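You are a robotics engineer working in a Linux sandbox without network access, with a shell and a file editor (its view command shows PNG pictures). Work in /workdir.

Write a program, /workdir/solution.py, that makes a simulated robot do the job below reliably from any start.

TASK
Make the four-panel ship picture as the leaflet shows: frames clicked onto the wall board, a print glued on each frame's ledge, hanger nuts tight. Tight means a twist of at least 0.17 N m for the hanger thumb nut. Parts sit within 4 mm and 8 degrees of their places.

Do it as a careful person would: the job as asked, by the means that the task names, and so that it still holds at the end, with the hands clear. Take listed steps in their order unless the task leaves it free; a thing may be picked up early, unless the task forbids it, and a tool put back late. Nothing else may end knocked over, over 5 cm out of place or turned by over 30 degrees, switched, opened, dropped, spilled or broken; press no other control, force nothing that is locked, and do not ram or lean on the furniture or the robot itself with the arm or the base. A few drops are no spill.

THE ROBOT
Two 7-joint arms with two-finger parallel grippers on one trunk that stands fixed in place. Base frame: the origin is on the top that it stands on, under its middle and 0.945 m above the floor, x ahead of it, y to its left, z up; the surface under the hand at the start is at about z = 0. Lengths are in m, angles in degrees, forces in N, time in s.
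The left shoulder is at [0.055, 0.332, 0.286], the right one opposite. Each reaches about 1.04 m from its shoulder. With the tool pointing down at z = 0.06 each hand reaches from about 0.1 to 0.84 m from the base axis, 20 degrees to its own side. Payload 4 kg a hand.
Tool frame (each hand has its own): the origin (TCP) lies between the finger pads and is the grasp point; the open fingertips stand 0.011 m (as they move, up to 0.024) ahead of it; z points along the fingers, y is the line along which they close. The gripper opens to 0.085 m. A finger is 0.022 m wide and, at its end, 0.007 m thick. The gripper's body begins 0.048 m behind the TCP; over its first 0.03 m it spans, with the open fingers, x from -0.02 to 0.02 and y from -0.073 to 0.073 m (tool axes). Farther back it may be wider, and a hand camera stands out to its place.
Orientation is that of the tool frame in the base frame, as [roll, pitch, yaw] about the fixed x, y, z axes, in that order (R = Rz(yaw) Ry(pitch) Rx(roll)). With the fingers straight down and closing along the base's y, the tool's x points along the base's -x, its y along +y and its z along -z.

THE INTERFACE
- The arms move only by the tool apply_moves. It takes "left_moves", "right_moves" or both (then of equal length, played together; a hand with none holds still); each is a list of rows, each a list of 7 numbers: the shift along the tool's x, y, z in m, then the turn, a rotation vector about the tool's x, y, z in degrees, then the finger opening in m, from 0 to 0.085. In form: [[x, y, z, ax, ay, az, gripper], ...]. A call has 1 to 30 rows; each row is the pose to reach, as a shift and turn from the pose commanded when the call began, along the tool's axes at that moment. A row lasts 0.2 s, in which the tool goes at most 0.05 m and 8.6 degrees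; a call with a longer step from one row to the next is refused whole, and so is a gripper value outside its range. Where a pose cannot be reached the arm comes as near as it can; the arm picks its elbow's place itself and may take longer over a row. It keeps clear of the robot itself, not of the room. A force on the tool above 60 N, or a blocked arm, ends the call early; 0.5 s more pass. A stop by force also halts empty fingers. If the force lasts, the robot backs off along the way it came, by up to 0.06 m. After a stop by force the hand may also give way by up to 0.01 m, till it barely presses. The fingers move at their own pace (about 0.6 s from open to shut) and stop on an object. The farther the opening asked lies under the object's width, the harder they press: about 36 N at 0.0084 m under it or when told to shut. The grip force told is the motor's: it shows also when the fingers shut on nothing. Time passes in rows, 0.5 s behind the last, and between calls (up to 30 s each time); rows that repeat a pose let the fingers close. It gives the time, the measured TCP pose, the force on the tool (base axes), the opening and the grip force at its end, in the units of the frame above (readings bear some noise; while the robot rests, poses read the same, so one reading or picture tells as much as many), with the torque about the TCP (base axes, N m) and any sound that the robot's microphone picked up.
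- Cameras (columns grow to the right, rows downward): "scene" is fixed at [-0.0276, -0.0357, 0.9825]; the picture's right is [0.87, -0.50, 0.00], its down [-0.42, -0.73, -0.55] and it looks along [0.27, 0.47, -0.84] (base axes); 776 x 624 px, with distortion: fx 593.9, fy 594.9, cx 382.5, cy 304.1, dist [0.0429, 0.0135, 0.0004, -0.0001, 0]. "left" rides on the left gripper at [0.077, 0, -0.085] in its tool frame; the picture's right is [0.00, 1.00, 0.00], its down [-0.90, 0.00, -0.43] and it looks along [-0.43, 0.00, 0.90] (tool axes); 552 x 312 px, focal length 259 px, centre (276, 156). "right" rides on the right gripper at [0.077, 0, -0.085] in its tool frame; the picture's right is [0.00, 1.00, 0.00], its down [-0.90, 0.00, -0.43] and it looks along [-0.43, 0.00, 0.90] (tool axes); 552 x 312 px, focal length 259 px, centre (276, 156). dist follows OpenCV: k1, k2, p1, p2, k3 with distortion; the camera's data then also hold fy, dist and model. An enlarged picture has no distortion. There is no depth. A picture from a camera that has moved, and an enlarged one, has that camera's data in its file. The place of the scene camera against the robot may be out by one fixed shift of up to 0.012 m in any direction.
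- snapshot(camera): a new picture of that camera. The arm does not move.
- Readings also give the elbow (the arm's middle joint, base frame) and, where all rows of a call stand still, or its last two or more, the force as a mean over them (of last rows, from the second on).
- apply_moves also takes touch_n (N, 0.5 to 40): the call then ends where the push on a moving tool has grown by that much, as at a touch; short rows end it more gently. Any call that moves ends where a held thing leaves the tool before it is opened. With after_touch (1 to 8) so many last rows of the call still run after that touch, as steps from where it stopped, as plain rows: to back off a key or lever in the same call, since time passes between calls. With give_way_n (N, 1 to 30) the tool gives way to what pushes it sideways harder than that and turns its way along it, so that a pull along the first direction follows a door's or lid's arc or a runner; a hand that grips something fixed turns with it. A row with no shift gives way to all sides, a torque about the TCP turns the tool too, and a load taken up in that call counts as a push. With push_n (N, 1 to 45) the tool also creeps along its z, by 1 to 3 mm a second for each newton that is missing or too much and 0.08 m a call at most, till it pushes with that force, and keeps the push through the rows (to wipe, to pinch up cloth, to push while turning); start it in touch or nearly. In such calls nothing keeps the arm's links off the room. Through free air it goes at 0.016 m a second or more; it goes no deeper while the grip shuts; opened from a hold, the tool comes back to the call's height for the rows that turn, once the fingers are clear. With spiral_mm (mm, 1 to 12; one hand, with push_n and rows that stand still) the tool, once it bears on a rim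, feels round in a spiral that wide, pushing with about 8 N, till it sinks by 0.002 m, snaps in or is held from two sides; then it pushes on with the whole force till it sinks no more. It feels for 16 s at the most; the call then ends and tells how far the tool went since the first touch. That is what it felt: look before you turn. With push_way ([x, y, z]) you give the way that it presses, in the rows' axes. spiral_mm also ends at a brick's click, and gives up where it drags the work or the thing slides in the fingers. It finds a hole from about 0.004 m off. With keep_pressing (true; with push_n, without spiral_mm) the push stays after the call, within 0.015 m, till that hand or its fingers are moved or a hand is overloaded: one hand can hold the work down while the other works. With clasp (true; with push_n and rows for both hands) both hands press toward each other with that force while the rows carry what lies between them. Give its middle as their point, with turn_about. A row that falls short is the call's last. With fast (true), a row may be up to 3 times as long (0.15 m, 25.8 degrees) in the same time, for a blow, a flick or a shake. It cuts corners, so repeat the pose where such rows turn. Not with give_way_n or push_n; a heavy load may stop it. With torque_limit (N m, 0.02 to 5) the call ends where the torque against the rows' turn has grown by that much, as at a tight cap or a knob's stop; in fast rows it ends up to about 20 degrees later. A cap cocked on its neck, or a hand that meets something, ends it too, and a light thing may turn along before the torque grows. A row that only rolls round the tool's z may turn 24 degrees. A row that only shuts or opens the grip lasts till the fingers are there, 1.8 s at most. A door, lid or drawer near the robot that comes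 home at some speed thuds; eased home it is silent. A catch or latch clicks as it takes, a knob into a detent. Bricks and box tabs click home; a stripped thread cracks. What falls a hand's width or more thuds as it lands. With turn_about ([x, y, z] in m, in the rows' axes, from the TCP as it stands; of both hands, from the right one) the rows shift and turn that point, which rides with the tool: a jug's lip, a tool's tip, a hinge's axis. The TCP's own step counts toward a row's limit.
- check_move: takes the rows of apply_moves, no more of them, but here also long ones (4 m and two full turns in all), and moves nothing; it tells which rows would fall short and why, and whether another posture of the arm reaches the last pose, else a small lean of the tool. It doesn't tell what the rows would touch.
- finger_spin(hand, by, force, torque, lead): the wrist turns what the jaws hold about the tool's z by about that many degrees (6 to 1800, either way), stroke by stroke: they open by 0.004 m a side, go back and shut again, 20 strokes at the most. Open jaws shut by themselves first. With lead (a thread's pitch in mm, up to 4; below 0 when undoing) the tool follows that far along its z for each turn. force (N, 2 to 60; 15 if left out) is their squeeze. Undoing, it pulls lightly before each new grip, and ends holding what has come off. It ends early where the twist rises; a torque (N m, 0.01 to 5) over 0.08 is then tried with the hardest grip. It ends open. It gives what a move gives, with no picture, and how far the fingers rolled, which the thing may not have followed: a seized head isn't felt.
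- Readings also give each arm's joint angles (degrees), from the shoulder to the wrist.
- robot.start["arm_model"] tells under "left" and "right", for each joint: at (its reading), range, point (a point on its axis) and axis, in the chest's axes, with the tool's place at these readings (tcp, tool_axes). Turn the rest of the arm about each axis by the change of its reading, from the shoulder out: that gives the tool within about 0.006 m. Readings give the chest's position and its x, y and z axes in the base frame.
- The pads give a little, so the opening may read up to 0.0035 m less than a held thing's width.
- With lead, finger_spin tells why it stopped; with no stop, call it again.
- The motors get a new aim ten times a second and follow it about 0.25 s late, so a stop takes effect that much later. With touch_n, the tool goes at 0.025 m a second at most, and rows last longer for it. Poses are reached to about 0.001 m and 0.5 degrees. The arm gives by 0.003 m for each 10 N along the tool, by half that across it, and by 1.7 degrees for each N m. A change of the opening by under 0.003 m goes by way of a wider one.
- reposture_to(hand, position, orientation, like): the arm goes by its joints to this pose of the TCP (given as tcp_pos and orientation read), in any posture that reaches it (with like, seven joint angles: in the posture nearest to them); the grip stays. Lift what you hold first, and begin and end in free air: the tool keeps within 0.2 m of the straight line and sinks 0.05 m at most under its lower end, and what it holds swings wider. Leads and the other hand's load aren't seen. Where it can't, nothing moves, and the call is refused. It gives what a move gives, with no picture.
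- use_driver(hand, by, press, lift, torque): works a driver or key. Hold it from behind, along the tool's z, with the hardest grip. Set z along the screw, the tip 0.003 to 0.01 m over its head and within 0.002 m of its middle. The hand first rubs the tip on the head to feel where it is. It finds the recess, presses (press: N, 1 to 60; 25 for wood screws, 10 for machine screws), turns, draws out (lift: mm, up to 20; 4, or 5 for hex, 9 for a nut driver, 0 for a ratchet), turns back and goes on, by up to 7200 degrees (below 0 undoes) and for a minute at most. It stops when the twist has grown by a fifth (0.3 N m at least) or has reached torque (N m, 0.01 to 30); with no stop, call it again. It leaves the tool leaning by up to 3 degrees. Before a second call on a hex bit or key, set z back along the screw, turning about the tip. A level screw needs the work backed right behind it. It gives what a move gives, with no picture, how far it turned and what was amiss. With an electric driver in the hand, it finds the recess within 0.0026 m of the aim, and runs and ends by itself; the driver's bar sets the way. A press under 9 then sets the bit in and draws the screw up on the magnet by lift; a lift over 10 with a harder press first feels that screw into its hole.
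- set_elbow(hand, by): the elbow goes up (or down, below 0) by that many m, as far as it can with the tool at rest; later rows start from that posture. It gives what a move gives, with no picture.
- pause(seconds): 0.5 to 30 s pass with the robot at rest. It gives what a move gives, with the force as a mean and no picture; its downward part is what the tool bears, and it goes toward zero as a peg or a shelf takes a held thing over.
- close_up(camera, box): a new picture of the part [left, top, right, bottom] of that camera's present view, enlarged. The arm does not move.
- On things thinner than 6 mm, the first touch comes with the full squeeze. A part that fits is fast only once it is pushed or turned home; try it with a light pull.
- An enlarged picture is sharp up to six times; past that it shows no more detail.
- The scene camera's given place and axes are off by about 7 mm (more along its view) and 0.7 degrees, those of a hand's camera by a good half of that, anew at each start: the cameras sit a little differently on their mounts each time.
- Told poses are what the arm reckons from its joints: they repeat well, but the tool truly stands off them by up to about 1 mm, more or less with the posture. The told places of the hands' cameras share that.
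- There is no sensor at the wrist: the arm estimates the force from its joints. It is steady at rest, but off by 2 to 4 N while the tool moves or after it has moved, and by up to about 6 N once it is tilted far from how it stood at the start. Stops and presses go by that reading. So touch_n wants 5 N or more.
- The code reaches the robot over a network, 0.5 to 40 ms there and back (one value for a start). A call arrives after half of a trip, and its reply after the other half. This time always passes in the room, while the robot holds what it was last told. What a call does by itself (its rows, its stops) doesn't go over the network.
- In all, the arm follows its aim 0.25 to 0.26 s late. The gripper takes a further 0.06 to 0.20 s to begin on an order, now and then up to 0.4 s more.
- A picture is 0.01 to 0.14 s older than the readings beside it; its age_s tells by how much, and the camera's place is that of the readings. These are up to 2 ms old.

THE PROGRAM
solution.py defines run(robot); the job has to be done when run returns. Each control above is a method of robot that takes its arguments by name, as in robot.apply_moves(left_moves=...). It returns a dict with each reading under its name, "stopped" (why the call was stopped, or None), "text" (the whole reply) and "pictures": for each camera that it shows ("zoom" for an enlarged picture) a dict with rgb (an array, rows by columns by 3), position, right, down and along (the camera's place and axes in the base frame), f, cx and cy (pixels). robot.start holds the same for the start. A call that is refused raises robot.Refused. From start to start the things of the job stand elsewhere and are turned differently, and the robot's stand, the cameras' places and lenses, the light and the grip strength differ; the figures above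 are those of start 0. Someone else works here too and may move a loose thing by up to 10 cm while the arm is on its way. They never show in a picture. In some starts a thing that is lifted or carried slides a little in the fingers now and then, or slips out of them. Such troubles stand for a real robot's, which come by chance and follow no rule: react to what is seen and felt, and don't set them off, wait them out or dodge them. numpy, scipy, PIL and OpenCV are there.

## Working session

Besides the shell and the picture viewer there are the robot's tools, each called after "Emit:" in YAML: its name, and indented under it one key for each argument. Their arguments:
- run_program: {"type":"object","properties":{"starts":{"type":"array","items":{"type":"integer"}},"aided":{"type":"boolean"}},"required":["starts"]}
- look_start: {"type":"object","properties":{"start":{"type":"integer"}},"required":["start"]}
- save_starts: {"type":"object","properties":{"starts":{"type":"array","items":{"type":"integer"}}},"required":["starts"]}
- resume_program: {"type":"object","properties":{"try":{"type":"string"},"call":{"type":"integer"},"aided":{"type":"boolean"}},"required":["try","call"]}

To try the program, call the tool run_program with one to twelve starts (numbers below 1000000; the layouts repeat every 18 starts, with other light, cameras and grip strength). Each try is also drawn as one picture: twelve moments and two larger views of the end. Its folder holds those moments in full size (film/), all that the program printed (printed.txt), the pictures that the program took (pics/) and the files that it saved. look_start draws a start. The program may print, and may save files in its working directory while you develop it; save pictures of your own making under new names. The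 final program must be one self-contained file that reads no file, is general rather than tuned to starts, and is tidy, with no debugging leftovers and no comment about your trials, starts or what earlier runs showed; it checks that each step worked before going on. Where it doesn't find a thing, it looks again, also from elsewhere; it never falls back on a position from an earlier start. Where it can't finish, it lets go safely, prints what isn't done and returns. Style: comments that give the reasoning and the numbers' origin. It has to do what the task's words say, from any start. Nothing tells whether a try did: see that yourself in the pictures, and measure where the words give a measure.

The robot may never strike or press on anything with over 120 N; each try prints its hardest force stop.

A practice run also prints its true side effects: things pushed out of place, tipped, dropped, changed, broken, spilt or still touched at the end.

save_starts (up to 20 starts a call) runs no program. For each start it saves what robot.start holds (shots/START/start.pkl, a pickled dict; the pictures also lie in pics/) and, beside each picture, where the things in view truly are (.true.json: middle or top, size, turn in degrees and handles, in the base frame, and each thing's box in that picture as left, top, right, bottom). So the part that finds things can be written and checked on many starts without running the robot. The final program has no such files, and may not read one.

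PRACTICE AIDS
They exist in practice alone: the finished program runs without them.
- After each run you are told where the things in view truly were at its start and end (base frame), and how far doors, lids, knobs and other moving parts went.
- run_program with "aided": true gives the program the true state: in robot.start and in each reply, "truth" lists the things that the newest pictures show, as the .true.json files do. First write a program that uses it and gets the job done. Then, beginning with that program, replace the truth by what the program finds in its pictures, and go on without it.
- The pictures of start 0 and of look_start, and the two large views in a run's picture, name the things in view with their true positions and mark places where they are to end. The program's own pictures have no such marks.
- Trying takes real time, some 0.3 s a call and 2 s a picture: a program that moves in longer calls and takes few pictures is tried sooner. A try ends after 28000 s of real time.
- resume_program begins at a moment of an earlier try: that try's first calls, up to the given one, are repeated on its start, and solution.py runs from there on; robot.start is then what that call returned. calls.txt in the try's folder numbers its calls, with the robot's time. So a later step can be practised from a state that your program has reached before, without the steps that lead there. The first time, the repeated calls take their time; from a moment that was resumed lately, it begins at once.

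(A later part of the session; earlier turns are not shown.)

```bash
cd /workdir; cat src/60_move.py; cat src/30_arm.py
```

```text
# ---------------------------------------------------------------- taking things and putting them down

# width is the thing's, wide the opening before, shut the one asked for: the pads press with 4 N for each
# mm of the difference. poses are the tool's choices in the thing's frame. Only a final grip can mount it.
Grip = namedtuple("Grip", "width wide shut poses costs final")
Plan = namedtuple("Plan", "cost arm grip pose joints", defaults=(np.inf, None, None, None, None))
TILT_COST = 0.02  # for each degree squared; a plain move across the bench costs about 10
REGRIP_COST = 25


def pinch(kind, widths, tips, bearings, spots, most_tilt, final=True, cost=0):
    """Grips from above, with the fingertips that high over the thing's underside.

    Close to the arm's foot and far from it the hand has to tilt about the line that it closes along.
    Then the lower corners of its 22 mm wide fingertips take that height, and move toward the spot.
    """
    poses, costs = [], []
    for bearing, spot, tilt in itertools.product(bearings, spots, range(-most_tilt, most_tilt + 1, 12)):
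        lean = np.sin(np.radians(tilt))
        poses.append(shift(0, spot, tips - kind.size[2] / 2) @ turn("z", bearing)
                     @ shift(-0.016 * lean, 0, 0.011 * abs(lean)) @ turn("y", tilt) @ shift(z=tip_ahead(widths[0])) @ DOWN)
        costs.append(cost + TILT_COST * tilt ** 2 + 200 * abs(spot) * final)
    return Grip(*widths, np.array(poses), np.array(costs), final)


def round_about(widths, ways, short, cost):
    """Grips on a round thing that has fallen over, from all round its axis, stopping that far short of it.

    A way is the hand's angle to that axis, and its roll.
    """
    poses = np.concatenate([SPINS @ turn("y", angle) @ flat(0, 0, short, roll) @ DOWN for angle, roll in ways])
    return Grip(*widths, poses, np.full(len(poses), cost), False)


def from_below(grip):
    """The same grips for a thing that lies upside down."""
    return grip._replace(poses=DOWN @ grip.poses, final=False)


ACROSS, ALONG = (90, 270), (0, 180)
SIDE = shift(z=-0.0025) @ turn("y", 60) @ DOWN  # the bottle's body, with the wrist well over the bench
SPINS = turn("z", range(0, 360, 15))
NUT_GRIP = pinch(NUT, (0.024, 0.038, 0.0), 0.003, range(15, 360, 30), (0,), 48)
GRIPS = {
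    # Frames take the hardest grip, which clicks them home; a far one is first drawn near by an end wall.
    FRAME: [pinch(FRAME, (0.073, 0.082, 0.0), 0.011, ACROSS, (0, 0.02, -0.02), 36),
            pinch(FRAME, (0.014, 0.04, 0.0), 0.004, ALONG, (0.067, -0.067), 24, False)],
    # Prints and hangers are thin: the fingertips go nearly to their undersides, or past them on the print rest.
    PRINT: [pinch(PRINT, (0.058, 0.07, 0.054), -0.007, ACROSS, (0, 0.025, -0.025), 24),
            pinch(PRINT, (0.058, 0.07, 0.054), 0.0004, ACROSS, (0, 0.025, -0.025), 36, cost=15)],
    HANGER: [pinch(HANGER, (0.022, 0.036, 0.0), 0.0004, ACROSS, (0, 0.01, -0.01), 48),
             pinch(HANGER, (0.052, 0.066, 0.046), 0.0004, ALONG, (0,), 48, False)],
    NUT: [NUT_GRIP, from_below(NUT_GRIP),
          round_about((0.024, 0.038, 0.0), itertools.product((50, 70, 90, 110, 130), (0, 180)), 0.018, 50)],  # on edge
    # Where the bottle lies, the fingers cannot reach as far round it, and the camera may have to face its foot.
    # Where it has rolled against something, they just reach past its widest part.
    BOTTLE: [Grip(0.038, 0.07, 0.0325, SPINS @ SIDE, np.zeros(len(SPINS)), True),
             round_about((0.038, 0.06, 0.0325), ((60, 0), (45, 0), (75, 0), (75, 180)), 0.01, 15),
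             round_about((0.038, 0.045, 0.0325), itertools.product((75, 90, 105), (0, 180)), 0.016, 60)],
    PRINT_BACK: [pinch(PRINT, (0.058, 0.07, 0.054), 0.0004, ACROSS, (0.045, -0.045), 48)],
}


class Mover:
    """Takes things up, carries them and puts them down, with whichever arm does it best."""

    def __init__(self, robot):
        self.room = Room()
        self.arms = [Arm(robot, side, self.room) for side in ("left", "right")]
        self.scout = Scout(self.room)
        self.fitted = {}  # the parts that are on the board, and their poses in its frame
        self.origins = {}  # for each kind, where a thing of it was first taken up

    def choose(self, kind, near, name=None):
        """The loose thing of that kind and name that lies nearest to a pose."""
        def loose(things, name=None):
            return [t for t in things if t.kind.name == kind.name and t not in self.fitted and name in (None, t.name)]

        lost = loose(self.scout.lost, name)
        for thing in loose(self.room.things):
            if thing.doubtful:
                self.scout.seek(thing)
        for thing in lost + [Thing(kind, shift(*near[:2, 3], kind.size[2] / 2))]:
            if not loose(self.room.things, name):
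                self.scout.seek(thing)
        if not loose(self.room.things, name):
            for thing in loose(self.room.things):  # it may go by a wrong name: all are looked at afresh
                thing.doubtful, thing.marks, thing.motifs = True, [], Counter()
            raise Trouble("the %s is not to be found" % (name or kind.name))
        return min(loose(self.room.things, name), key=lambda t: gap(t.pose, near))

    def landings(self, arm, thing, grip, pose, targets):
        """Costs, and joints over each target, for a thing that is held with the tool at that pose in its frame."""
        tools = np.asarray(targets) @ pose
        skip = self.room.under(thing, targets[0]) + list(self.fitted) + [arm.other]
        return arm.postures(np.stack([LIFT @ tools, tools, tools @ BACK], 1), grip.wide, skip=skip)

    def plan(self, thing, pose, targets, final=True, arms=None):
        """The cheapest way to take the thing from that pose to one of the targets."""
        options, best = [], Plan()
        for arm, grip in itertools.product(arms or self.arms, GRIPS[thing.kind]):
            if grip.final or not final:
                tools, under = pose @ grip.poses, self.room.under(thing, pose)
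                costs, joints = arm.postures(np.stack([tools @ BACK, tools, LIFT @ tools], 1), grip.wide,
                                             skip=under + [arm.other])
                costs += grip.costs + arm.other.cost_of_parking
                tips = fingertips(tools, grip.wide, grip.width)
                room = [tips[..., 2]] + [to_box(tips, t.pose, t.size) for t in under if t is not thing]
                costs[np.min(room, (0, 2)) < -0.0015] = np.inf
                for snag in thing.snags:
                    costs += 40 * ramp(norm(tips[:, :, None] - snag).min(2).mean(1), 0.02, 0)
                options += [Plan(cost, arm, grip, *rest) for cost, *rest in zip(costs, grip.poses, joints)]
        for option in sorted(options, key=lambda option: option.cost):
            if option.cost >= best.cost:
                break
            cost = option.cost + self.landings(option.arm, thing, option.grip, option.pose, targets)[0].min()
            best = option._replace(cost=cost) if cost < best.cost else best
        return best

    def spots(self, thing, *near):
        """Free places on the bench, each with the poses that the thing can have there; nearest first.

        They lie among the job's things, since nothing is known of the bench beyond them.
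        """
        others = [t for t in self.room.things if t is not thing]
        hull = cv2.convexHull(np.float32([pose[:2, 3] for pose in self.scout.extent]))
        corners = np.c_[thing.kind.loops[0][0], np.zeros(len(thing.kind.loops[0][0]))]
        outline = np.vstack([corners + part * (np.roll(corners, 1, 0) - corners) for part in np.arange(0, 1, 0.2)])
        turns = turn("z", range(0, max(thing.kind.period, 30), 30))
        places = [shift(x, self.scout.middle + y, thing.size[2] / 2)
                  for x in np.arange(0, 0.6, 0.02) for y in np.arange(-0.6, 0.6, 0.02)]
        spots = []
        for place in sorted(places, key=lambda place: sum(gap(place, pose) for pose in near)):
            # A hand points straight down from 0.24 to 0.73 from its arm's foot.
            reach = min(gap(place, shift(*arm.chain.foot)) for arm in self.arms)
            if (0.26 < reach < 0.68 and cv2.pointPolygonTest(hull, tuple(place[:2, 3]), False) > 0
                    and all(gap(place, spot[0]) > 0.08 for spot in spots) and len(spots) < 10):
                points = np.array([carry(place @ each, np.vstack([outline, outline / 2])) for each in turns])
                free = np.min([to_box(points, t.pose, t.size) for t in others] + [self.room.distance(points, [thing])], (0, 2))
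                if free.max() > 0.025:
                    spots.append(place @ turns[free > 0.02])
        return spots

    def reach_for(self, thing, plan):
        """Brings the open fingers round the thing as planned, after two looks on the way down."""
        arm, matches = plan.arm, []
        if not np.isfinite(plan.cost):
            raise OutOfReach("the %s is out of reach" % thing.name)
        thing.doubtful = True
        arm.other.park()
        arm.grip(plan.grip.wide)
        arm.travel(plan.joints)
        for back, reach in ((BACK, 0.01), (shift(z=-0.03), 0.002))[:1 if thing.kind is BOTTLE else 2]:
            arm.line(thing.pose @ plan.pose @ back)
            view = arm.picture(thing.kind, thing.pose)
            found, pose, share, _ = view.locate(thing, thing.pose, reach, RESTING, self.room.over(thing, thing.pose))
            if share < SURE or gap(pose, thing.pose) > 0.015:
                raise Trouble("the %s is not where it was" % thing.name)
            matches += found
            thing.pose = Scout.settle(thing, matches, adjust(matches, pose, LOOSE))
            thing.learn(view)
        if arm.creep(thing.pose @ plan.pose) > 0.002:
            thing.snags.append(fingertips(thing.pose @ plan.pose, plan.grip.wide, plan.grip.width))
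            raise Trouble("the fingers met something by the %s" % thing.name)

    def pick(self, thing, plan):
        arm, grip = plan.arm, plan.grip
        self.reach_for(thing, plan)
        arm.grip(grip.shut)
        if not arm.holds(grip):
            raise Trouble("the %s is not between the fingers" % thing.name)
        self.room.things.remove(thing)
        self.origins.setdefault(thing.kind, thing.pose)
        arm.held, arm.hold, thing.pose, thing.snags = thing, grip, inverse(arm.pose) @ thing.pose, []
        thing.pose[1, 3] = inverse(plan.pose)[1, 3]  # the fingers centre it
        arm.lift()
        return arm

    def carry_to(self, arm, targets):
        """Takes the held thing over the handiest of the targets; gives the number of that one."""
        costs, joints = self.landings(arm, arm.held, arm.hold, inverse(arm.held.pose), targets)
        if not np.isfinite(costs.min()):
            raise Trouble("the %s cannot be brought to its place in this grip" % arm.held.name)
        arm.travel(joints[costs.argmin()])
        return costs.argmin()

    def release(self, arm, opening):
        thing, arm.held = arm.held, None
        thing.pose = arm.pose @ thing.pose
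        self.room.things.append(thing)
        arm.grip(opening)

    def set_down(self, arm, targets):
        """Puts the held thing down at the handiest of the targets; gives the number of that one."""
        thing, chosen = arm.held, self.carry_to(arm, targets)
        arm.creep(shift(z=-0.02) @ targets[chosen] @ inverse(thing.pose))
        self.release(arm, arm.hold.wide)
        thing.pose, thing.doubtful = targets[chosen], False
        arm.back_off()
        return chosen

    def put_aside(self, arm):
        spots = self.spots(arm.held, arm.pose, shift(*arm.chain.foot))
        if not spots:
            raise Trouble("there is no room for the %s" % arm.held.name)
        thing = arm.held
        self.set_down(arm, np.concatenate(spots))
        thing.doubtful = True  # it may have turned in the fingers

    def make_ready(self, thing, targets):
        """The plan that brings the thing to a target. It is first moved to a free spot, if that is handier."""
        plan = self.plan(thing, thing.pose, targets)
        for spot in self.spots(thing, thing.pose, targets[0]) if plan.cost > 2 * REGRIP_COST else ():
            onward = np.array([self.plan(thing, pose, targets).cost for pose in spot])
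            spot = spot[onward < min(onward.min() + 10, REGRIP_COST * 2)]
            first = self.plan(thing, thing.pose, spot, False) if len(spot) else Plan()
            if first.cost + onward.min() < plan.cost:
                self.set_down(self.pick(thing, first), spot)
                plan = self.plan(thing, thing.pose, targets)
                break
        if not np.isfinite(plan.cost):
            raise OutOfReach("the %s is out of reach" % thing.name)
        return plan


# ---------------------------------------------------------------- moving an arm

OPEN = 0.085
BACK = shift(z=-0.08)  # the tool comes to a thing, and leaves it, along its own axis
LIFT = shift(z=0.06)  # what it holds goes straight up and down
GENTLE = 0.0015  # a row's length where a touch is meant: the stop comes 0.25 s late, and each mm adds 3 N
WORK_MARGIN = 0.009  # free distance asked of a working pose
WAY_MARGIN = 0.025  # and of the way there
CAMERA = shift(0.077, 0, -0.0844) @ turn("y", -25.5) @ turn("z", 90)  # in the tool frame
JOINT_WEIGHTS = np.array([1, 1, 1, 1, 0.6, 0.8, 0.4])  # what a degree of each joint costs


class Arm:
    def __init__(self, robot, side, room):
        self.robot, self.side, self.room = robot, side, room
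        self.chain = Chain(robot.start, side)
        outward = np.sign(self.chain.foot[1])
        self.home = np.array([70 * outward, -5, 0, 100, 0, 85, 70 * outward]) * self.chain.signs
        self.mount = np.eye(4)  # where the camera truly sits, from where it is told to
        self.tint = None  # the bench's colour in that camera
        self.held = None  # the thing between the fingers; its pose is then given in the tool frame
        self.hold = None  # the Grip that it is held in
        self.bias = np.zeros(3)  # from the TCP as it is read to where the camera's told place has it
        self.read(robot.start)
        self.aim = self.pose  # the pose last commanded: rows count from it
        self.order = OPEN  # the opening last commanded
        room.arms.append(self)

    def read(self, reply):
        rotation = Rotation.from_euler("xyz", reply[self.side + "_orientation"], degrees=True)
        self.pose = pose_of(reply[self.side + "_tcp_pos"] + self.bias, rotation.as_matrix())
        self.joints = np.array(reply[self.side + "_joint angles"], float)
        self.opening = reply[self.side + "_gripper_width"]
        self.squeeze = reply[self.side + "_grip_force"]
        self.text = reply["text"]
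        return reply

    @property
    def other(self):
        return next(arm for arm in self.room.arms if arm is not self)

    @property
    def load(self):
        return NO_LOAD if self.held is None else box_balls(self.held.pose, self.held.size)

    @property
    def cost_of_parking(self):
        return 0.03 * np.abs(self.joints - self.home) @ JOINT_WEIGHTS

    def capsules(self, joints):
        places, tool = (a[0] for a in self.chain.forward(joints))
        return ((places[0] * [1, 1, 0], places[1], FOOT_RADIUS), (places[1], places[3], 0.07),
                (places[3], places[5], 0.07), (places[5], tool[:3, 3], 0.11))

    def postures(self, poses, opening=OPEN, load=NO_LOAD, skip=()):
        """Rates m sequences of k tool poses (m, k, 4, 4) that are to be gone through in line.

        Gives each one's cost (inf if it cannot be done) and the best joints for its first pose.
        """
        poses = np.asarray(poses)
        elbows, flips = np.repeat(Chain.ELBOWS, 2), np.tile([1.0, -1.0], len(Chain.ELBOWS))
        joints = self.chain.solve(poses[:, None], elbows[:, None], flips[:, None])
        slack = self.chain.slack(joints).min(-1)
        good = slack > 4
        good &= (np.abs(np.diff(np.nan_to_num(joints), axis=2)) < 70).all((2, 3))
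        free = np.zeros(good.shape)
        if good.any():
            free[good] = self.room.clearance(self, joints[good].reshape(-1, 7), hand_balls(opening, load),
                                             True, skip).reshape(good.sum(), -1).min(1)
        way = np.abs(np.nan_to_num(joints[:, :, 0]) - self.joints) @ JOINT_WEIGHTS
        cost = (0.03 * way + 0.08 * np.abs(elbows) + 0.6 * np.maximum(15 - slack, 0)
                + 500 * np.maximum(WAY_MARGIN - free, 0))
        cost[~good | (free < WORK_MARGIN)] = np.inf
        best, each = cost.argmin(1), np.arange(len(poses))
        return cost[each, best], joints[each, best, 0]

    def route(self, goal):
        """Postures between which straight moves of the joints lead to the goal in free air."""
        balls = hand_balls(self.opening, self.load)
        start = self.joints
        ends = np.minimum(self.room.clearance(self, [start, goal], balls) - 0.003, WAY_MARGIN)

        def free(froms, tos):
            # Near either end the way may be as tight as that end is.
            part = np.linspace(0, 1, 26)[:, None]
            joints = (froms[:, None] + part * (tos - froms)[:, None]).reshape(-1, 7)
            eased = [e + 0.001 * np.maximum(np.abs(joints - q).max(1) - 8, 0)
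                     for e, q in zip(ends, (start, goal))]
            need = np.minimum(np.minimum(*eased), WAY_MARGIN)
            return (self.room.clearance(self, joints, balls) >= need).reshape(len(froms), -1).all(1)

        def length(*vias):
            """In degrees. A load is kept low, where a fall does no harm: 0.1 m of height count as 60."""
            way = norm(np.diff([start, *vias, goal], axis=0) * JOINT_WEIGHTS).sum()
            return way if self.held is None else way + 600 * max(heights[via.tobytes()] for via in vias)

        if free(start[None], goal[None])[0]:
            return [goal]
        random = np.random.default_rng(0)
        for spread in (12, 25, 45, 70):
            vias = start + random.random((150, 1)) * (goal - start) + random.normal(0, spread, (150, 7))
            vias = np.clip(vias, self.chain.limits[:, 0] + 8, self.chain.limits[:, 1] - 8)
            vias = vias[(self.room.clearance(self, vias, balls) > WAY_MARGIN) & (vias[:, 3] > 20)]
            if not len(vias):
                continue
            heights = {via.tobytes(): z for via, z in zip(vias, self.chain.forward(vias)[1][:, 2, 3])}
            out = free(np.tile(start, (len(vias), 1)), vias)
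            home = free(vias, np.tile(goal, (len(vias), 1)))
            if (out & home).any():
                return [min(vias[out & home], key=length), goal]
            pairs = sorted(itertools.product(vias[out], vias[home]), key=lambda pair: length(*pair))[:200]
            if pairs:
                joined = free(*np.swapaxes(pairs, 0, 1))
                if joined.any():
                    return [*pairs[joined.argmax()], goal]
        raise Trouble("no free way for the %s arm" % self.side)

    def hop(self, goal):
        """One straight move of the joints, halved while it is more than reposture_to takes."""
        part = np.linspace(0, 1, 13)[:, None]
        tool = self.chain.forward(self.joints + part * (goal - self.joints))[1]
        path = tool[:, :3, 3]
        bulge = norm(path - path[0] - part * (path[-1] - path[0])).max()
        sag = min(path[0, 2], path[-1, 2]) - path[:, 2].min()
        size = np.abs((goal - self.joints) * JOINT_WEIGHTS).max()
        if bulge < 0.12 and sag < 0.03 and size < 75:
            try:
                angles = Rotation.from_matrix(tool[-1, :3, :3]).as_euler("xyz", degrees=True)
                reply = self.read(self.robot.reposture_to(
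                    hand=self.side, position=(path[-1] - self.bias).tolist(),
                    orientation=angles.tolist(), like=goal.tolist()))
            except self.robot.Refused as refusal:
                if size < 15:
                    raise Trouble("a move of the %s arm was refused: %s" % (self.side, refusal))
            else:
                self.aim = self.pose if reply["stopped"] else tool[-1]
                if reply["stopped"]:
                    raise Trouble("the %s arm was stopped: %s" % (self.side, reply["stopped"]))
                return
        self.hop((self.joints + goal) / 2)
        self.hop(goal)

    def travel(self, goal):
        """Goes to a posture; fingers and load first come straight up from between the things."""
        balls = hand_balls(self.opening, self.load)
        lowest = (carry(self.pose, balls[:, :3])[:, 2] - balls[:, 3]).min()
        if lowest < Room.CLUTTER:
            self.line(shift(z=Room.CLUTTER + 0.02 - lowest) @ self.aim)
        if np.abs(goal - self.joints).max() > 0.3:
            for joints in self.route(goal):
                self.hop(joints)

    def rows(self, rows, **options):
        """Plays rows; gives why they were stopped, if they were."""
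        reply = self.read(self.robot.apply_moves(**{self.side + "_moves": rows}, **options))
        self.order = rows[-1][6]
        if reply["stopped"] or "push_n" in options or "out of reach" in self.text:
            self.aim = self.pose
        else:
            last = Rotation.from_rotvec(rows[-1][3:6], degrees=True).as_matrix()
            self.aim = self.aim @ pose_of(rows[-1][:3], last)
        return reply["stopped"]

    def line(self, pose=None, opening=None, step=0.03, rest=0, **options):
        """Takes the tool straight to a pose. With options a stop is told, otherwise it is trouble."""
        pose = self.aim if pose is None else pose
        opening = self.order if opening is None else opening
        while True:
            move = inverse(self.aim) @ pose
            whole = np.r_[move[:3, 3], rotvec_of(move)]
            count = int(max(norm(whole[:3]) / step, norm(whole[3:]) / 8) + 1)
            rows = [[*(whole * min((i + 1) / count, 1)).tolist(), float(opening)]
                    for i in range(count + rest)]
            stopped = self.rows(rows[:30], **options)
            if stopped and not options:
                raise Trouble("the %s arm was stopped: %s" % (self.side, stopped))
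            if stopped or len(rows) <= 30 or "out of reach" in self.text:
                return stopped

    def through(self, poses, **options):
        """Plays up to 30 poses, a row each."""
        moves = inverse(self.aim) @ poses
        return self.rows([[*move[:3, 3].tolist(), *rotvec_of(move).tolist(), self.order] for move in moves], **options)

    def creep(self, pose, force=6, step=0.004):
        """Goes slowly toward a pose; gives by how much it fell short, because it touched something."""
        stopped = self.line(pose, step=step, touch_n=force)
        if stopped and "as was asked" not in stopped:
            raise Trouble("the %s arm was stopped: %s" % (self.side, stopped))
        return norm((self.pose - pose)[:3, 3]) if stopped else 0.0

    def true_up(self, pose):
        """Friction leaves the tool up to 1 mm and half a degree off its aim; aims past the pose by that."""
        for _ in range(2):
            miss = inverse(self.pose) @ pose
            if gap(self.pose, pose) > 0.0005 or norm(rotvec_of(miss)) > 0.4:
                self.line(self.aim @ miss)

    def grip(self, opening):
        self.line(opening=opening)

    def holds(self, grip):
        """Whether the fingers have stopped on something as wide as the grip expects. The pads give 3.5 mm."""
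        return max(grip.shut + 0.001, grip.width - 0.004) < self.opening < grip.width + 0.003

    def check_load(self):
        if not self.holds(self.hold):
            raise Trouble("the %s has slipped" % self.held.name)

    def lift(self):
        self.line(LIFT @ self.aim)

    def press(self, force, pose=None, **options):
        """Bears straight down with a force, on the spot or along the way to a pose."""
        self.line(pose, step=0.001, push_n=force, push_way=(-self.pose[2, :3]).tolist(), **options)

    def back_off(self):
        self.line(self.aim @ BACK)

    def park(self):
        """Folds the arm up on its own side, where it hides nothing and hinders nobody."""
        if np.abs(self.joints - self.home).max() > 10:
            self.travel(self.home)

    def picture(self, kind=None, pose=None):
        """A view through the hand camera; enlarged, if a thing is given, to that and 10 mm round it."""
        whole = self.robot.start["pictures"][self.side]
        size = frame = np.array(whole["rgb"].shape[1::-1])
        if kind is not None:
            corners = np.array(list(itertools.product((-1, 1), repeat=3))) * (kind.size / 2 + [0.01, 0.01, 0])
            seen = carry(inverse(self.pose @ CAMERA @ self.mount) @ pose, corners)
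            pixels = np.clip(frame / 2 + whole["f"] * seen[:, :2] / np.maximum(seen[:, 2:], 0.01), 0, frame)
            size = np.clip((np.ptp(pixels, axis=0) / frame).max(), 1 / 6, 1) * frame
        if size[0] > 0.9 * frame[0]:
            view = View(self.robot.snapshot(camera=self.side)["pictures"][self.side], self)
        else:
            corner = np.clip((pixels.min(0) + pixels.max(0) - size) / 2, 0, frame - size)
            box = np.rint([*corner, *(corner + size)]).astype(int).tolist()
            view = View(self.robot.close_up(camera=self.side, box=box)["pictures"]["zoom"], self)
        self.bias += 0.25 * (view.tool - self.pose)[:3, 3]
        self.pose = view.tool
        return view
```

```bash
cd /workdir; cat dev/s.sh dev/l.sh dev/v.sh; dev/s.sh 041_175 220 | cut -c1-260 | head -60
```

```text
#!/bin/bash
# s.sh run-prefix : short summary of each start
for d in /workdir/runs/$1*; do echo "== $(basename $d) $(grep '^STEP' $d/log.txt | tail -1) | $(tail -1 $d/log.txt | cut -c1-100)"; grep -a "^PRINT\|^FAILED\|Error\|REFUSED\|on board\|thud\|crack" $d/log.txt | cut -c1-${2:-420}; done
#!/bin/bash
# l.sh run from to [width]: log between call numbers, terse
d=$(ls -d /workdir/runs/$1* | head -1); awk -v a=$2 -v b=$3 '/^  #/{n=substr($1,2)+0} n>=a&&n<=b' $d/log.txt | grep -av "snapshot\|close_up\|~fit" | sed "s/ q=\[[^]]*\]//; s/'head pan,tilt: \[[^]]*\]',* *//; s/ \[\]$//; s/[\"']stopped in row [0-9]* ([a-z]* hand): the force on the tool changed by as much.*/TOUCH/; s/stopped in row/row/; s/apply_ //; s/-0\.0,/0,/g; s/ 0\.0,/ 0,/g; s/\[0\.0,/[0,/; s/{'touch_n': \([0-9]*\)}/T\1/; s/'push_way': \[[^]]*\]//; s/ tz=[-0-9.]*//; s/; the commanded pose.*//; s/, /,/g" | grep -av "repost dq=[0-9]* *p=.*gf=[0-9.]* *$" | uniq | cut -c1-${4:-170}
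#!/bin/bash
# v.sh run from to [width] : log between STEP from and STEP to, tidied
d=$(ls -d /workdir/runs/$1* | head -1); awk -v a=$2 -v b=$3 '/^STEP/{on=($2>=a&&$2<=b)} on' $d/log.txt | grep -v "repost dq=[0-9]* *p.*\] $\|snapshot\|close_up" | sed "s/ q=\[[^]]*\]//; s/[\"']stopped in row [0-9]* ([a-z]* hand): the force on the tool changed by as much.*/TOUCH/; s/stopped in row/row/; s/apply_ //; s/-0\.0,/0,/g; s/ 0\.0,/ 0,/g; s/\[0\.0,/[0,/; s/{'touch_n': \([0-9]*\)}/T\1/; s/, /,/g" | cut -c1-${4:-200}
== 041_175*  | grep: /workdir/runs/041_175*/log.txt: No such file or directory
tail: cannot open '/workdir/runs/041_175*/log.txt' for reading: No such file or directory
grep: /workdir/runs/041_175*/log.txt: No such file or directory
```

```bash
cd /workdir; cat src/50_scout.py
```

```text
# ---------------------------------------------------------------- finding things

SIGHT = shift(0.077, 0, -0.085) @ turn("y", -15.5)  # a line of sight that passes well over the fingertips
SUPPORTS = np.array([0, 0.01, 0.014, 0.018, 0.036])  # bench, hanger rest, board, print rest, frames on the board
SURE = 0.55  # share of its edges by which a thing counts as seen; wrong fits stay under a half
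CLEAR = 0.7  # the same for the board, whose long edges also fit when it is shifted
# A thing that has fallen may lean on another, and a nut may stand on edge. A fit makes up for 8 degrees or so.
TILTS = {FRAME: (10, 22), PRINT: (10, 22), HANGER: (18, 36), NUT: (20, 40, 65, 90),
         PRINT_BACK: (10, 22), BOTTLE: (15, 30)}
CAP = 0.031  # from the bottle's middle to that of its cap
PRINTS = ["rock print", "bow print", "stern print", "wave print"]  # the leaflet's row, studs on top


class Scout:
    """Keeps the room's picture of the bench true, by the hand cameras."""

    def __init__(self, room):
        self.room = room
        self.middle = 0.0  # of the job, along the bench
        self.sheet = []  # the leaflet, once it is seen: it hides things and shows pictures of others
        self.extent = []  # where the job's things were first seen
        self.lost = []  # things that were looked for in vain
        self.tints = {arm: [] for arm in room.arms}

    def look(self, point, distance, arms=None, bearings=None, lean=0, shun=()):
        """Takes a camera to see the point from about that far, but not from the places to shun.

        Gives its arm and bearing.
        """
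        bearings = range(0, 360, 30) if bearings is None else bearings
        choices = list(itertools.product((distance, 0.7 * distance + 0.11), bearings, range(-30, 31, 15)))
        sights = np.array([shift(*point) @ turn("z", b) @ turn("y", t) @ shift(z=d) for d, b, t in choices])
        line = point + np.linspace(0.3, 1, 8)[:, None, None] * (sights[:, :3, 3] - point)
        tall = [t for t in self.room.things if gap(t.pose, shift(*point)) < 0.02]
        hidden = (self.room.distance(line, tall) < 0.005).any(0) & (self.room.leaflet is not None)
        extra = [5 * (d != distance) + 0.4 * abs(t - lean) for d, _, t in choices] + 30 * hidden
        for place in shun:
            extra += 25 * (np.cos(np.radians(22)) * norm(sights[:, :3, 3] - point) * norm(place - point)
                           < (sights[:, :3, 3] - point) @ (place - point)) * (norm(place - point) < 1.5 * distance)
        options = []
        for arm in arms or [arm for arm in self.room.arms if arm.held is None]:
            cost, joints = arm.postures((sights @ DOWN @ inverse(SIGHT))[:, None], arm.opening, skip=[arm.other])
            cost += extra + arm.other.cost_of_parking
            options.append((cost.min(), arm, joints[cost.argmin()], choices[cost.argmin()][1]))
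        cost, arm, joints, bearing = min(options, key=lambda option: option[0])
        if not np.isfinite(cost):
            raise Trouble("no camera gets a view of (%.2f, %.2f)" % (point[0], point[1]))
        arm.other.park()
        arm.travel(joints)
        return arm, bearing

    def overview(self, x, y, arms=None, bearings=(90, 270)):
        """A wide view in a list, or none if the place is out of reach. Its long side runs across the bench."""
        try:
            arm, _ = self.look(np.array([x, y, 0]), 0.5, arms, bearings)
        except Trouble:
            return []
        view = arm.picture()
        self.tints[arm].append(view.bench_colour())
        arm.tint = np.median(self.tints[arm], 0)
        return [view]

    def sweep(self, x, offsets):
        return [view for offset in offsets for view in self.overview(x, self.middle + offset)]

    def find(self, kind, views, masks, count):
        """The things of a kind that the views show most clearly, none of them in or behind the masks."""
        seen, found = [], []
        for view in views:
            for contrast, pose in view.candidates(kind, masks + self.sheet)[:count + 2]:
                _, pose, share, _ = view.locate(Thing(kind, pose), pose, 0.004, SLIDING)
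                if contrast * share > 0.3:
                    seen.append((contrast * share, view, pose))
        for _, view, pose in sorted(seen, key=lambda s: -s[0]):
            same = [t for t in found if to_box(pose[:3, 3], t.pose, 1.6 * t.size) <= 0]
            if not same:
                found.append(Thing(kind, pose))
                found[-1].identify(view)
            elif gap(same[0].pose, pose) < 0.01:
                same[0].identify(view)
        return found[:count]

    def find_leaflet(self, views, board):
        """The leaflet stands behind the board. Its foot gives the distance, its sides the rest."""
        strips = [(contrast, pose) for view in views for contrast, pose in view.candidates(LEAFLET_FOOT, [board])
                  if 0.05 < pose[0, 3] - board.pose[0, 3] < 0.3 and abs(pose[1, 3] - board.pose[1, 3]) < 0.15
                  and abs(wrap(yaw_of(pose), 180)) < 15]
        if not strips:
            return
        pose = max(strips, key=lambda strip: strip[0])[1]
        foot = flat(*pose[:3, 3] * [1, 1, 0], wrap(yaw_of(pose), 180))
        foot = foot @ shift(-0.015, carry(inverse(foot), board.pose[:3, 3])[1])
        # Few views show both sides, so all are added up: in 3 mm steps along the sheet, how much of an edge runs up it.
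        along, up = np.meshgrid(np.arange(-110, 111) * 0.003, np.linspace(-0.14, 0.14, 29))
        points = carry(foot @ LEAN, np.dstack([up, along, 0 * up]))
        shown = np.array([view.shows(points) for view in views])
        bright = np.log([view.colours(points)[2] for view in views])
        # The sheet is whiter than what shows beside it.
        rise = (np.tanh(np.gradient(bright, axis=2) / 0.05) * shown).sum((0, 1)) / (shown.sum((0, 1)) + 10)
        rise = ndimage.gaussian_filter1d(rise, 1)
        foot = foot @ shift(0, along[0, 70 + (rise[:-140] - rise[140:]).argmax()])
        self.room.leaflet, self.sheet = foot, [Thing(LEAFLET, foot @ LEAN)]

    def take_stock(self, views):
        """Lists all things anew, the large ones first: the smaller are not looked for in these."""
        things = self.find(BOARD, views, [], 1)
        if not things:
            raise Trouble("the wall board is not to be seen")
        self.find_leaflet(views, things[0])
        for kind, count in ((PRINT, 4), (FRAME, 4), (BOTTLE, 1), (HANGER, 2), (NUT, 2)):
            things += self.find(kind, views, things, count)
        things += [Thing(PRINT_REST, t.pose @ shift(z=-0.0165)) for t in things if t.kind is PRINT]
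        things += self.find(HANGER_REST, views, [t for t in things if t.kind is not HANGER], 1)
        self.room.things = things

    def calibrate(self, arm):
        """Finds how the camera truly sits, from views of the large things from near and far, all round."""
        large = [t for t in self.room.things if t.kind in (BOARD, PRINT, FRAME)]
        target = min(large, key=lambda t: norm(t.pose[:3, 3] - arm.chain.foot) - 0.25 * (t.kind is BOARD))
        views, used = self.overview(*target.pose[:2, 3], [arm], None), []
        for distance, lean in ((0.3, -15), (0.2, 0), (0.26, 15), (0.2, -15)):
            fresh = [b for b in range(0, 360, 30) if all(abs(wrap(b - u)) > 50 for u in used)]
            try:
                used.append(self.look(target.pose[:3, 3], distance, [arm], fresh, lean)[1])
                views.append(arm.picture())
            except Trouble:
                continue
        self.fit_mount(arm, views, large)
        return views[:1]

    @staticmethod
    def fit_mount(arm, views, large):
        """Unknown are the mount, off by some 5 mm and half a degree, and the things, which lie level."""
        for reach in (0.016, 0.006, 0.003):
            groups = []
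            for thing in large:
                enough = 150 if thing.kind is not PRINT else 70  # points: half of its edges
                shown = [v for v in views if len(v.edges(thing.kind, thing.pose, ())[0]) > enough]
                fits = [v.match(thing.kind, thing.pose, reach) for v in shown]
                matches = [fit.matches[0] for fit in fits if fit.share > 0.65 and gap(fit.pose, thing.pose) < 1.5 * reach]
                if len(matches) > 2:
                    groups.append((thing, matches))
            if not groups:
                raise Trouble("the %s camera could not be calibrated" % arm.side)
            spread = np.array([[0.005] * 3 + [0.28] * 3] + [[0.01, 0.01, 0.0007, 0.1, 0.1, 5]] * len(groups))

            def errors(steps):
                mount, *moves = (nudge(step) for step in steps.reshape(-1, 6) * spread)
                return np.concatenate([steps] + [match.errors(thing.pose @ move, mount)
                                                 for (thing, matches), move in zip(groups, moves) for match in matches])

            steps = least_squares(errors, np.zeros(spread.size), loss="soft_l1", ftol=1e-4).x.reshape(-1, 6) * spread
            arm.mount = nudge(steps[0])
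            for (thing, _), step in zip(groups, steps[1:]):
                thing.pose = thing.pose @ nudge(step * (SLIDING > 0))

    def survey(self, scene):
        """Looks the bench over. The scene camera is aimed at the job, which tells where to begin."""
        self.middle = (scene["position"] - scene["along"] * scene["position"][2] / scene["along"][2])[1]
        views = []
        for offset in (0, -0.3, 0.3):
            views += self.overview(0.27, self.middle + offset)
            boards = self.find(BOARD, views, [], 1)
            if boards:
                self.middle = boards[0].pose[1, 3]
                break
        # The arms go no lower till the bottle is known: it alone stands high enough to be knocked.
        for x, offsets in ((0.27, (0.22, 0.44, -0.22, -0.44)), (0.38, (-0.33, 0, 0.33)), (0.16, (0.33, 0, -0.33))):
            views += self.sweep(x, offsets)
            self.take_stock(views)
            if any(thing.kind is BOTTLE for thing in self.room.things):
                break
        for arm in sorted(self.room.arms, key=lambda arm: -np.abs(arm.joints - arm.home).max()):
            views += self.calibrate(arm)
        self.take_stock(views)
        self.extent = [thing.pose for thing in self.room.things]

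    @staticmethod
    def settle(thing, matches, pose):
        """A thing that seems nearly level and at the height of a support lies on it; sight is less exact.

        It is good to 3 mm in height, but glare can double that: the support that the thing had is preferred.
        """
        off = np.abs(SUPPORTS - max(pose[2, 3] - thing.size[2] / 2, 0)) - 0.003 * (np.abs(SUPPORTS - thing.foot) < 0.001)
        if off.min() < 0.003 and tilt_of(pose) < (3.5 if thing.kind.radius > 0.05 else 6 if len(matches) > 1 else 9):
            return adjust(matches, flat(*pose[:2, 3], SUPPORTS[off.argmin()] + thing.size[2] / 2, yaw_of(pose)), SLIDING)
        return pose

    def close_view(self, thing, shun):
        arm, _ = self.look(thing.pose[:3, 3], max(0.2, 1.9 * thing.kind.radius), shun=shun)
        return arm.picture(thing.kind, thing.pose)

    def fit(self, thing, view, pose, reach, freedom):
        """A Fit in one view; it is worth the less if other things hide more than half of the edges there."""
        fit = view.locate(thing, pose, reach, freedom, self.room.over(thing, pose))
        shown = sum(len(match.points) for match in fit.matches)
        part = min(2 * shown / max(len(view.edges(thing.kind, fit.pose, ())[0]), 1), 1)
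        return fit._replace(share=fit.share * part, merit=fit.merit * part)

    @staticmethod
    def stances(thing, view, tilts, supports):
        """Poses that the thing may have where the view shows it, tilted any way, its lowest corner on a support."""
        middle, kind = thing.pose[:3, 3], thing.kind
        lies = shift(*-middle) @ (thing.pose if kind is BOTTLE else level(thing.pose))
        for tilt, support, half_turn in itertools.product(tilts, supports, (0, 180) if kind is HANGER else (0,)):
            for bearing in range(0, 360, 45) if tilt else (0,):
                pose = turn("z", bearing) @ turn("x", tilt) @ turn("z", half_turn - bearing) @ lies
                rise = support - carry(pose, kind.points)[:, 2].min() - middle[2]
                yield shift(*middle + (view.eye - middle) * rise / (view.eye - middle)[2]) @ pose

    def cross_check(self, thing, views, pose):
        """The Fit in two views at once, where a wrong height or tilt cannot hold."""
        for reach, freedom in ((0.008, LOOSE), (0.002, LOOSE), (0.001, RESTING / 5)):
            fits = [self.fit(thing, view, pose, reach, freedom) for view in views]
            matches = [match for fit in fits for match in fit.matches]
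            pose = adjust(matches, pose, LOOSE)
        return Fit(matches, pose, min(fit.share for fit in fits), sum(fit.merit for fit in fits))

    def inspect(self, thing):
        """Whether a close look finds the thing near its last place, however it lies; takes its pose if so.

        Unless it clearly lies level at the height that it had, it takes a second look from aside.
        """
        try:
            view = self.close_view(thing, thing.eyes[-2:] if thing.doubtful else ())
            thing.eyes.append(view.eye)
            level_on = [thing.foot] if thing.traceable else [thing.foot, *SUPPORTS[np.abs(SUPPORTS - thing.foot) > 0.003]]
            fits = [self.fit(thing, view, pose, 0.01, RESTING) for pose in self.stances(thing, view, [0], level_on)]
            fit = best_of(fits)
            if fit.share > 0.35 and not thing.traceable and (fit.share < CLEAR or abs(fit.pose - thing.pose)[2, 3] > 0.002):
                if fit.share < 0.85 and thing.kind in TILTS:
                    leaning = self.stances(Thing(thing.kind, fit.pose), view, TILTS[thing.kind], (0.004, 0.022))
                    fits += [self.fit(thing, view, pose, 0.008, LOOSE) for pose in leaning]
                views = [view, self.close_view(Thing(thing.kind, fit.pose), [view.eye])]
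                fits.sort(key=lambda fit: -fit.merit)
                fit = best_of(self.cross_check(thing, views, fit.pose) for fit in fits[:5] if fit.matches)
        except Trouble:
            return False
        if fit.share < SURE or not -0.005 < fit.pose[2, 3] - thing.kind.rise(fit.pose) < 0.06:
            return False
        thing.pose, thing.doubtful = self.settle(thing, fit.matches, fit.pose), False
        thing.identify(view, 3)
        thing.learn(view)
        return True

    @staticmethod
    def bottle_at(view, pose):
        """Fit of the bottle whose cap shows where it would at that pose: it may stand, or lie any way round."""
        sight = carry(pose, [0, 0, CAP]) - view.eye
        cap = view.eye + sight * (0.035 - view.eye[2]) / sight[2]  # between lying on the bench and on the frames
        lying = shift(*cap) @ turn("z", range(0, 360, 10)) @ turn("y", 90) @ shift(z=-CAP)
        return best_of(view.locate(Thing(BOTTLE, each), each, 0.01) for each in [pose, *lying])

    def hints(self, view, thing, others):
        """(kind, pose) wherever the view may show the thing.

        It may have come to lie on other things, so only those that look like it are left out.
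        """
        kind = PRINT if thing.kind is PRINT_BACK else thing.kind
        colour = printed if kind is BOTTLE else kind.colour
        poses = [pose for _, pose in view.candidates(kind, [t for t in others if t.kind.colour is colour] + self.sheet)]
        if kind is BOTTLE:
            poses = [fit.pose for fit in (self.bottle_at(view, pose) for pose in poses[:3]) if fit.share > 0.4]
        hints = [(kind, pose) for pose in poses[:3]]
        # A print's back is as brown as the board and the rests; it is told where a good part of it juts out.
        for _, pose in view.candidates(PRINT_BACK, self.sheet) if kind is PRINT else ():
            outline = carry(pose, PRINT.points)
            out = np.min([to_box(outline, t.pose, t.size * [1, 1, 10]) for t in others if t.kind.colour is wooden], 0)
            if gap(pose, thing.pose) < 0.25 and (out > 0.015).mean() > 0.25:
                hints.append((PRINT_BACK, pose))
        return hints

    def seek(self, thing):
        """Makes sure of a thing's place; one that is not there is looked for nearby, then all over.

        Tells whether it was found. If not, it keeps its last pose and counts as lost.
        """
        self.lost = [t for t in self.lost if t is not thing]
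        others = [t for t in self.room.things if t is not thing]
        self.room.things, last, tried = others + [thing], (thing.kind, thing.pose), []
        if self.inspect(thing):
            return True
        places = [(*thing.pose[:2, 3], bearings) for bearings in (None, (0, 180))]
        places += sorted(((x, self.middle + y, (90, 270)) for x in (0.36, 0.17) for y in np.linspace(-0.55, 0.55, 6)),
                         key=lambda place: gap(shift(*place[:2]), thing.pose))
        for x, y, bearings in places:
            for view in self.overview(x, y, None, bearings):
                for kind, pose in self.hints(view, thing, others):
                    if sum(gap(pose, each) < 0.015 for each in tried) < 2:
                        tried.append(pose)
                        thing.kind, thing.pose = kind, pose
                        if self.inspect(thing):
                            return True
                        thing.kind, thing.pose = last
        self.room.things = others
        self.lost.append(thing)
        return False
```

```bash
cd /workdir; ls runs | tail -30; ls; ls runs/* -d | wc -l
```

```text
039_start161
039_start162
039_start163
039_start169
039_start172
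039_start72
040_start0
040_start158
040_start161
040_start163
040_start175
040_start176
040_start178
040_start182
040_start54
040_start55
040_start57
040_start72
041_start0
041_start175
041_start176
041_start182
041_start185
041_start187
041_start193
041_start197
041_start54
041_start55
041_start57
041_start72
dev
pics
runs
shots
solution.py
src
src_bak_035
src_bak_037
src_bak_038
src_bak_040
start0
v
131
```

```bash
cd /workdir; dev/s.sh 041_start175 200 | cut -c1-260 | head -40;  dev/s.sh 041_start182 200 | cut -c1-260 | head -40
```

```text
== 041_start175 STEP 13 lay the wave print call 422 t 822 | END 13 22
PRINT click on frame 4: the left arm was stopped: stopped in row 2 (left hand): the held thing left the tool; the commanded pose is now the measured one
   REFUSED reposture_to it found no way there; nothing moved
PRINT lay the wave print: the left arm was stopped: stopped (left hand): the held thing left the tool; the commanded pose is now the measured one
   REFUSED reposture_to it found no way there; nothing moved
PRINT (lost wave print)
PRINT lay the wave print: the wave print is not to be found
PRINT lay the wave print: the wave print is out of reach
PRINT lay the wave print: the wave print is out of reach
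PRINT lay the wave print: the wave print is out of reach
PRINT lay the wave print: the wave print is out of reach
PRINT lay the wave print: the wave print is out of reach
PRINT lay the wave print: the wave print is out of reach
FAILED
    ~on board: [('rock', -133, -19, 34, 0, 0), ('bow', -44, -18, 34, 0, 0), ('stern', 45, -17, 34, 0, 0), ('box', -134, -19, 25, 1, 0), ('box', 44, -18, 25, 0, 0), ('box', -45, -19, 25, 0, 0), ('box',
== 041_start182 STEP 11 lay the stern print call 429 t 839 | END 11 22
PRINT click on frame 2: the frame has slipped
PRINT click on frame 3: the left arm was stopped: stopped (left hand): the held thing left the tool; the commanded pose is now the measured one
PRINT glue the ledges: the right arm was stopped: stopped in row 3 (right hand): the held thing left the tool; the commanded pose is now the measured one
   REFUSED reposture_to it found no way there; nothing moved
  #445 l t=865 repost dq=2  p=[490.0, 213.8, 334.2] f=[0.2, 0.1, 0.8] w=54.0 gf=0.2 tz=-0.01 q=[14, 5, -9, 101, 15, 55, 1] ['heard: thud', 'stopped (left hand): the held thing left the tool; the comma
PRINT lay the stern print: the left arm was stopped: stopped (left hand): the held thing left the tool; the commanded pose is now the measured one
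PRINT lay the stern print: the stern print is out of reach
PRINT lay the stern print: the stern print is out of reach
PRINT lay the stern print: the stern print is out of reach
PRINT lay the stern print: the stern print is out of reach
PRINT lay the stern print: the stern print is out of reach
PRINT lay the stern print: the stern print is out of reach
PRINT lay the stern print: the stern print is out of reach
FAILED
    ~on board: [('rock', -133, -19, 34, 0, 0), ('bow', -44, -17, 34, 0, 0), ('box', -133, -19, 25, 0, 0), ('box', 45, -17, 25, -180, 0), ('box', -44, -18, 25, 0, 0), ('box', 134, -16, 25, 0, 0)]
```

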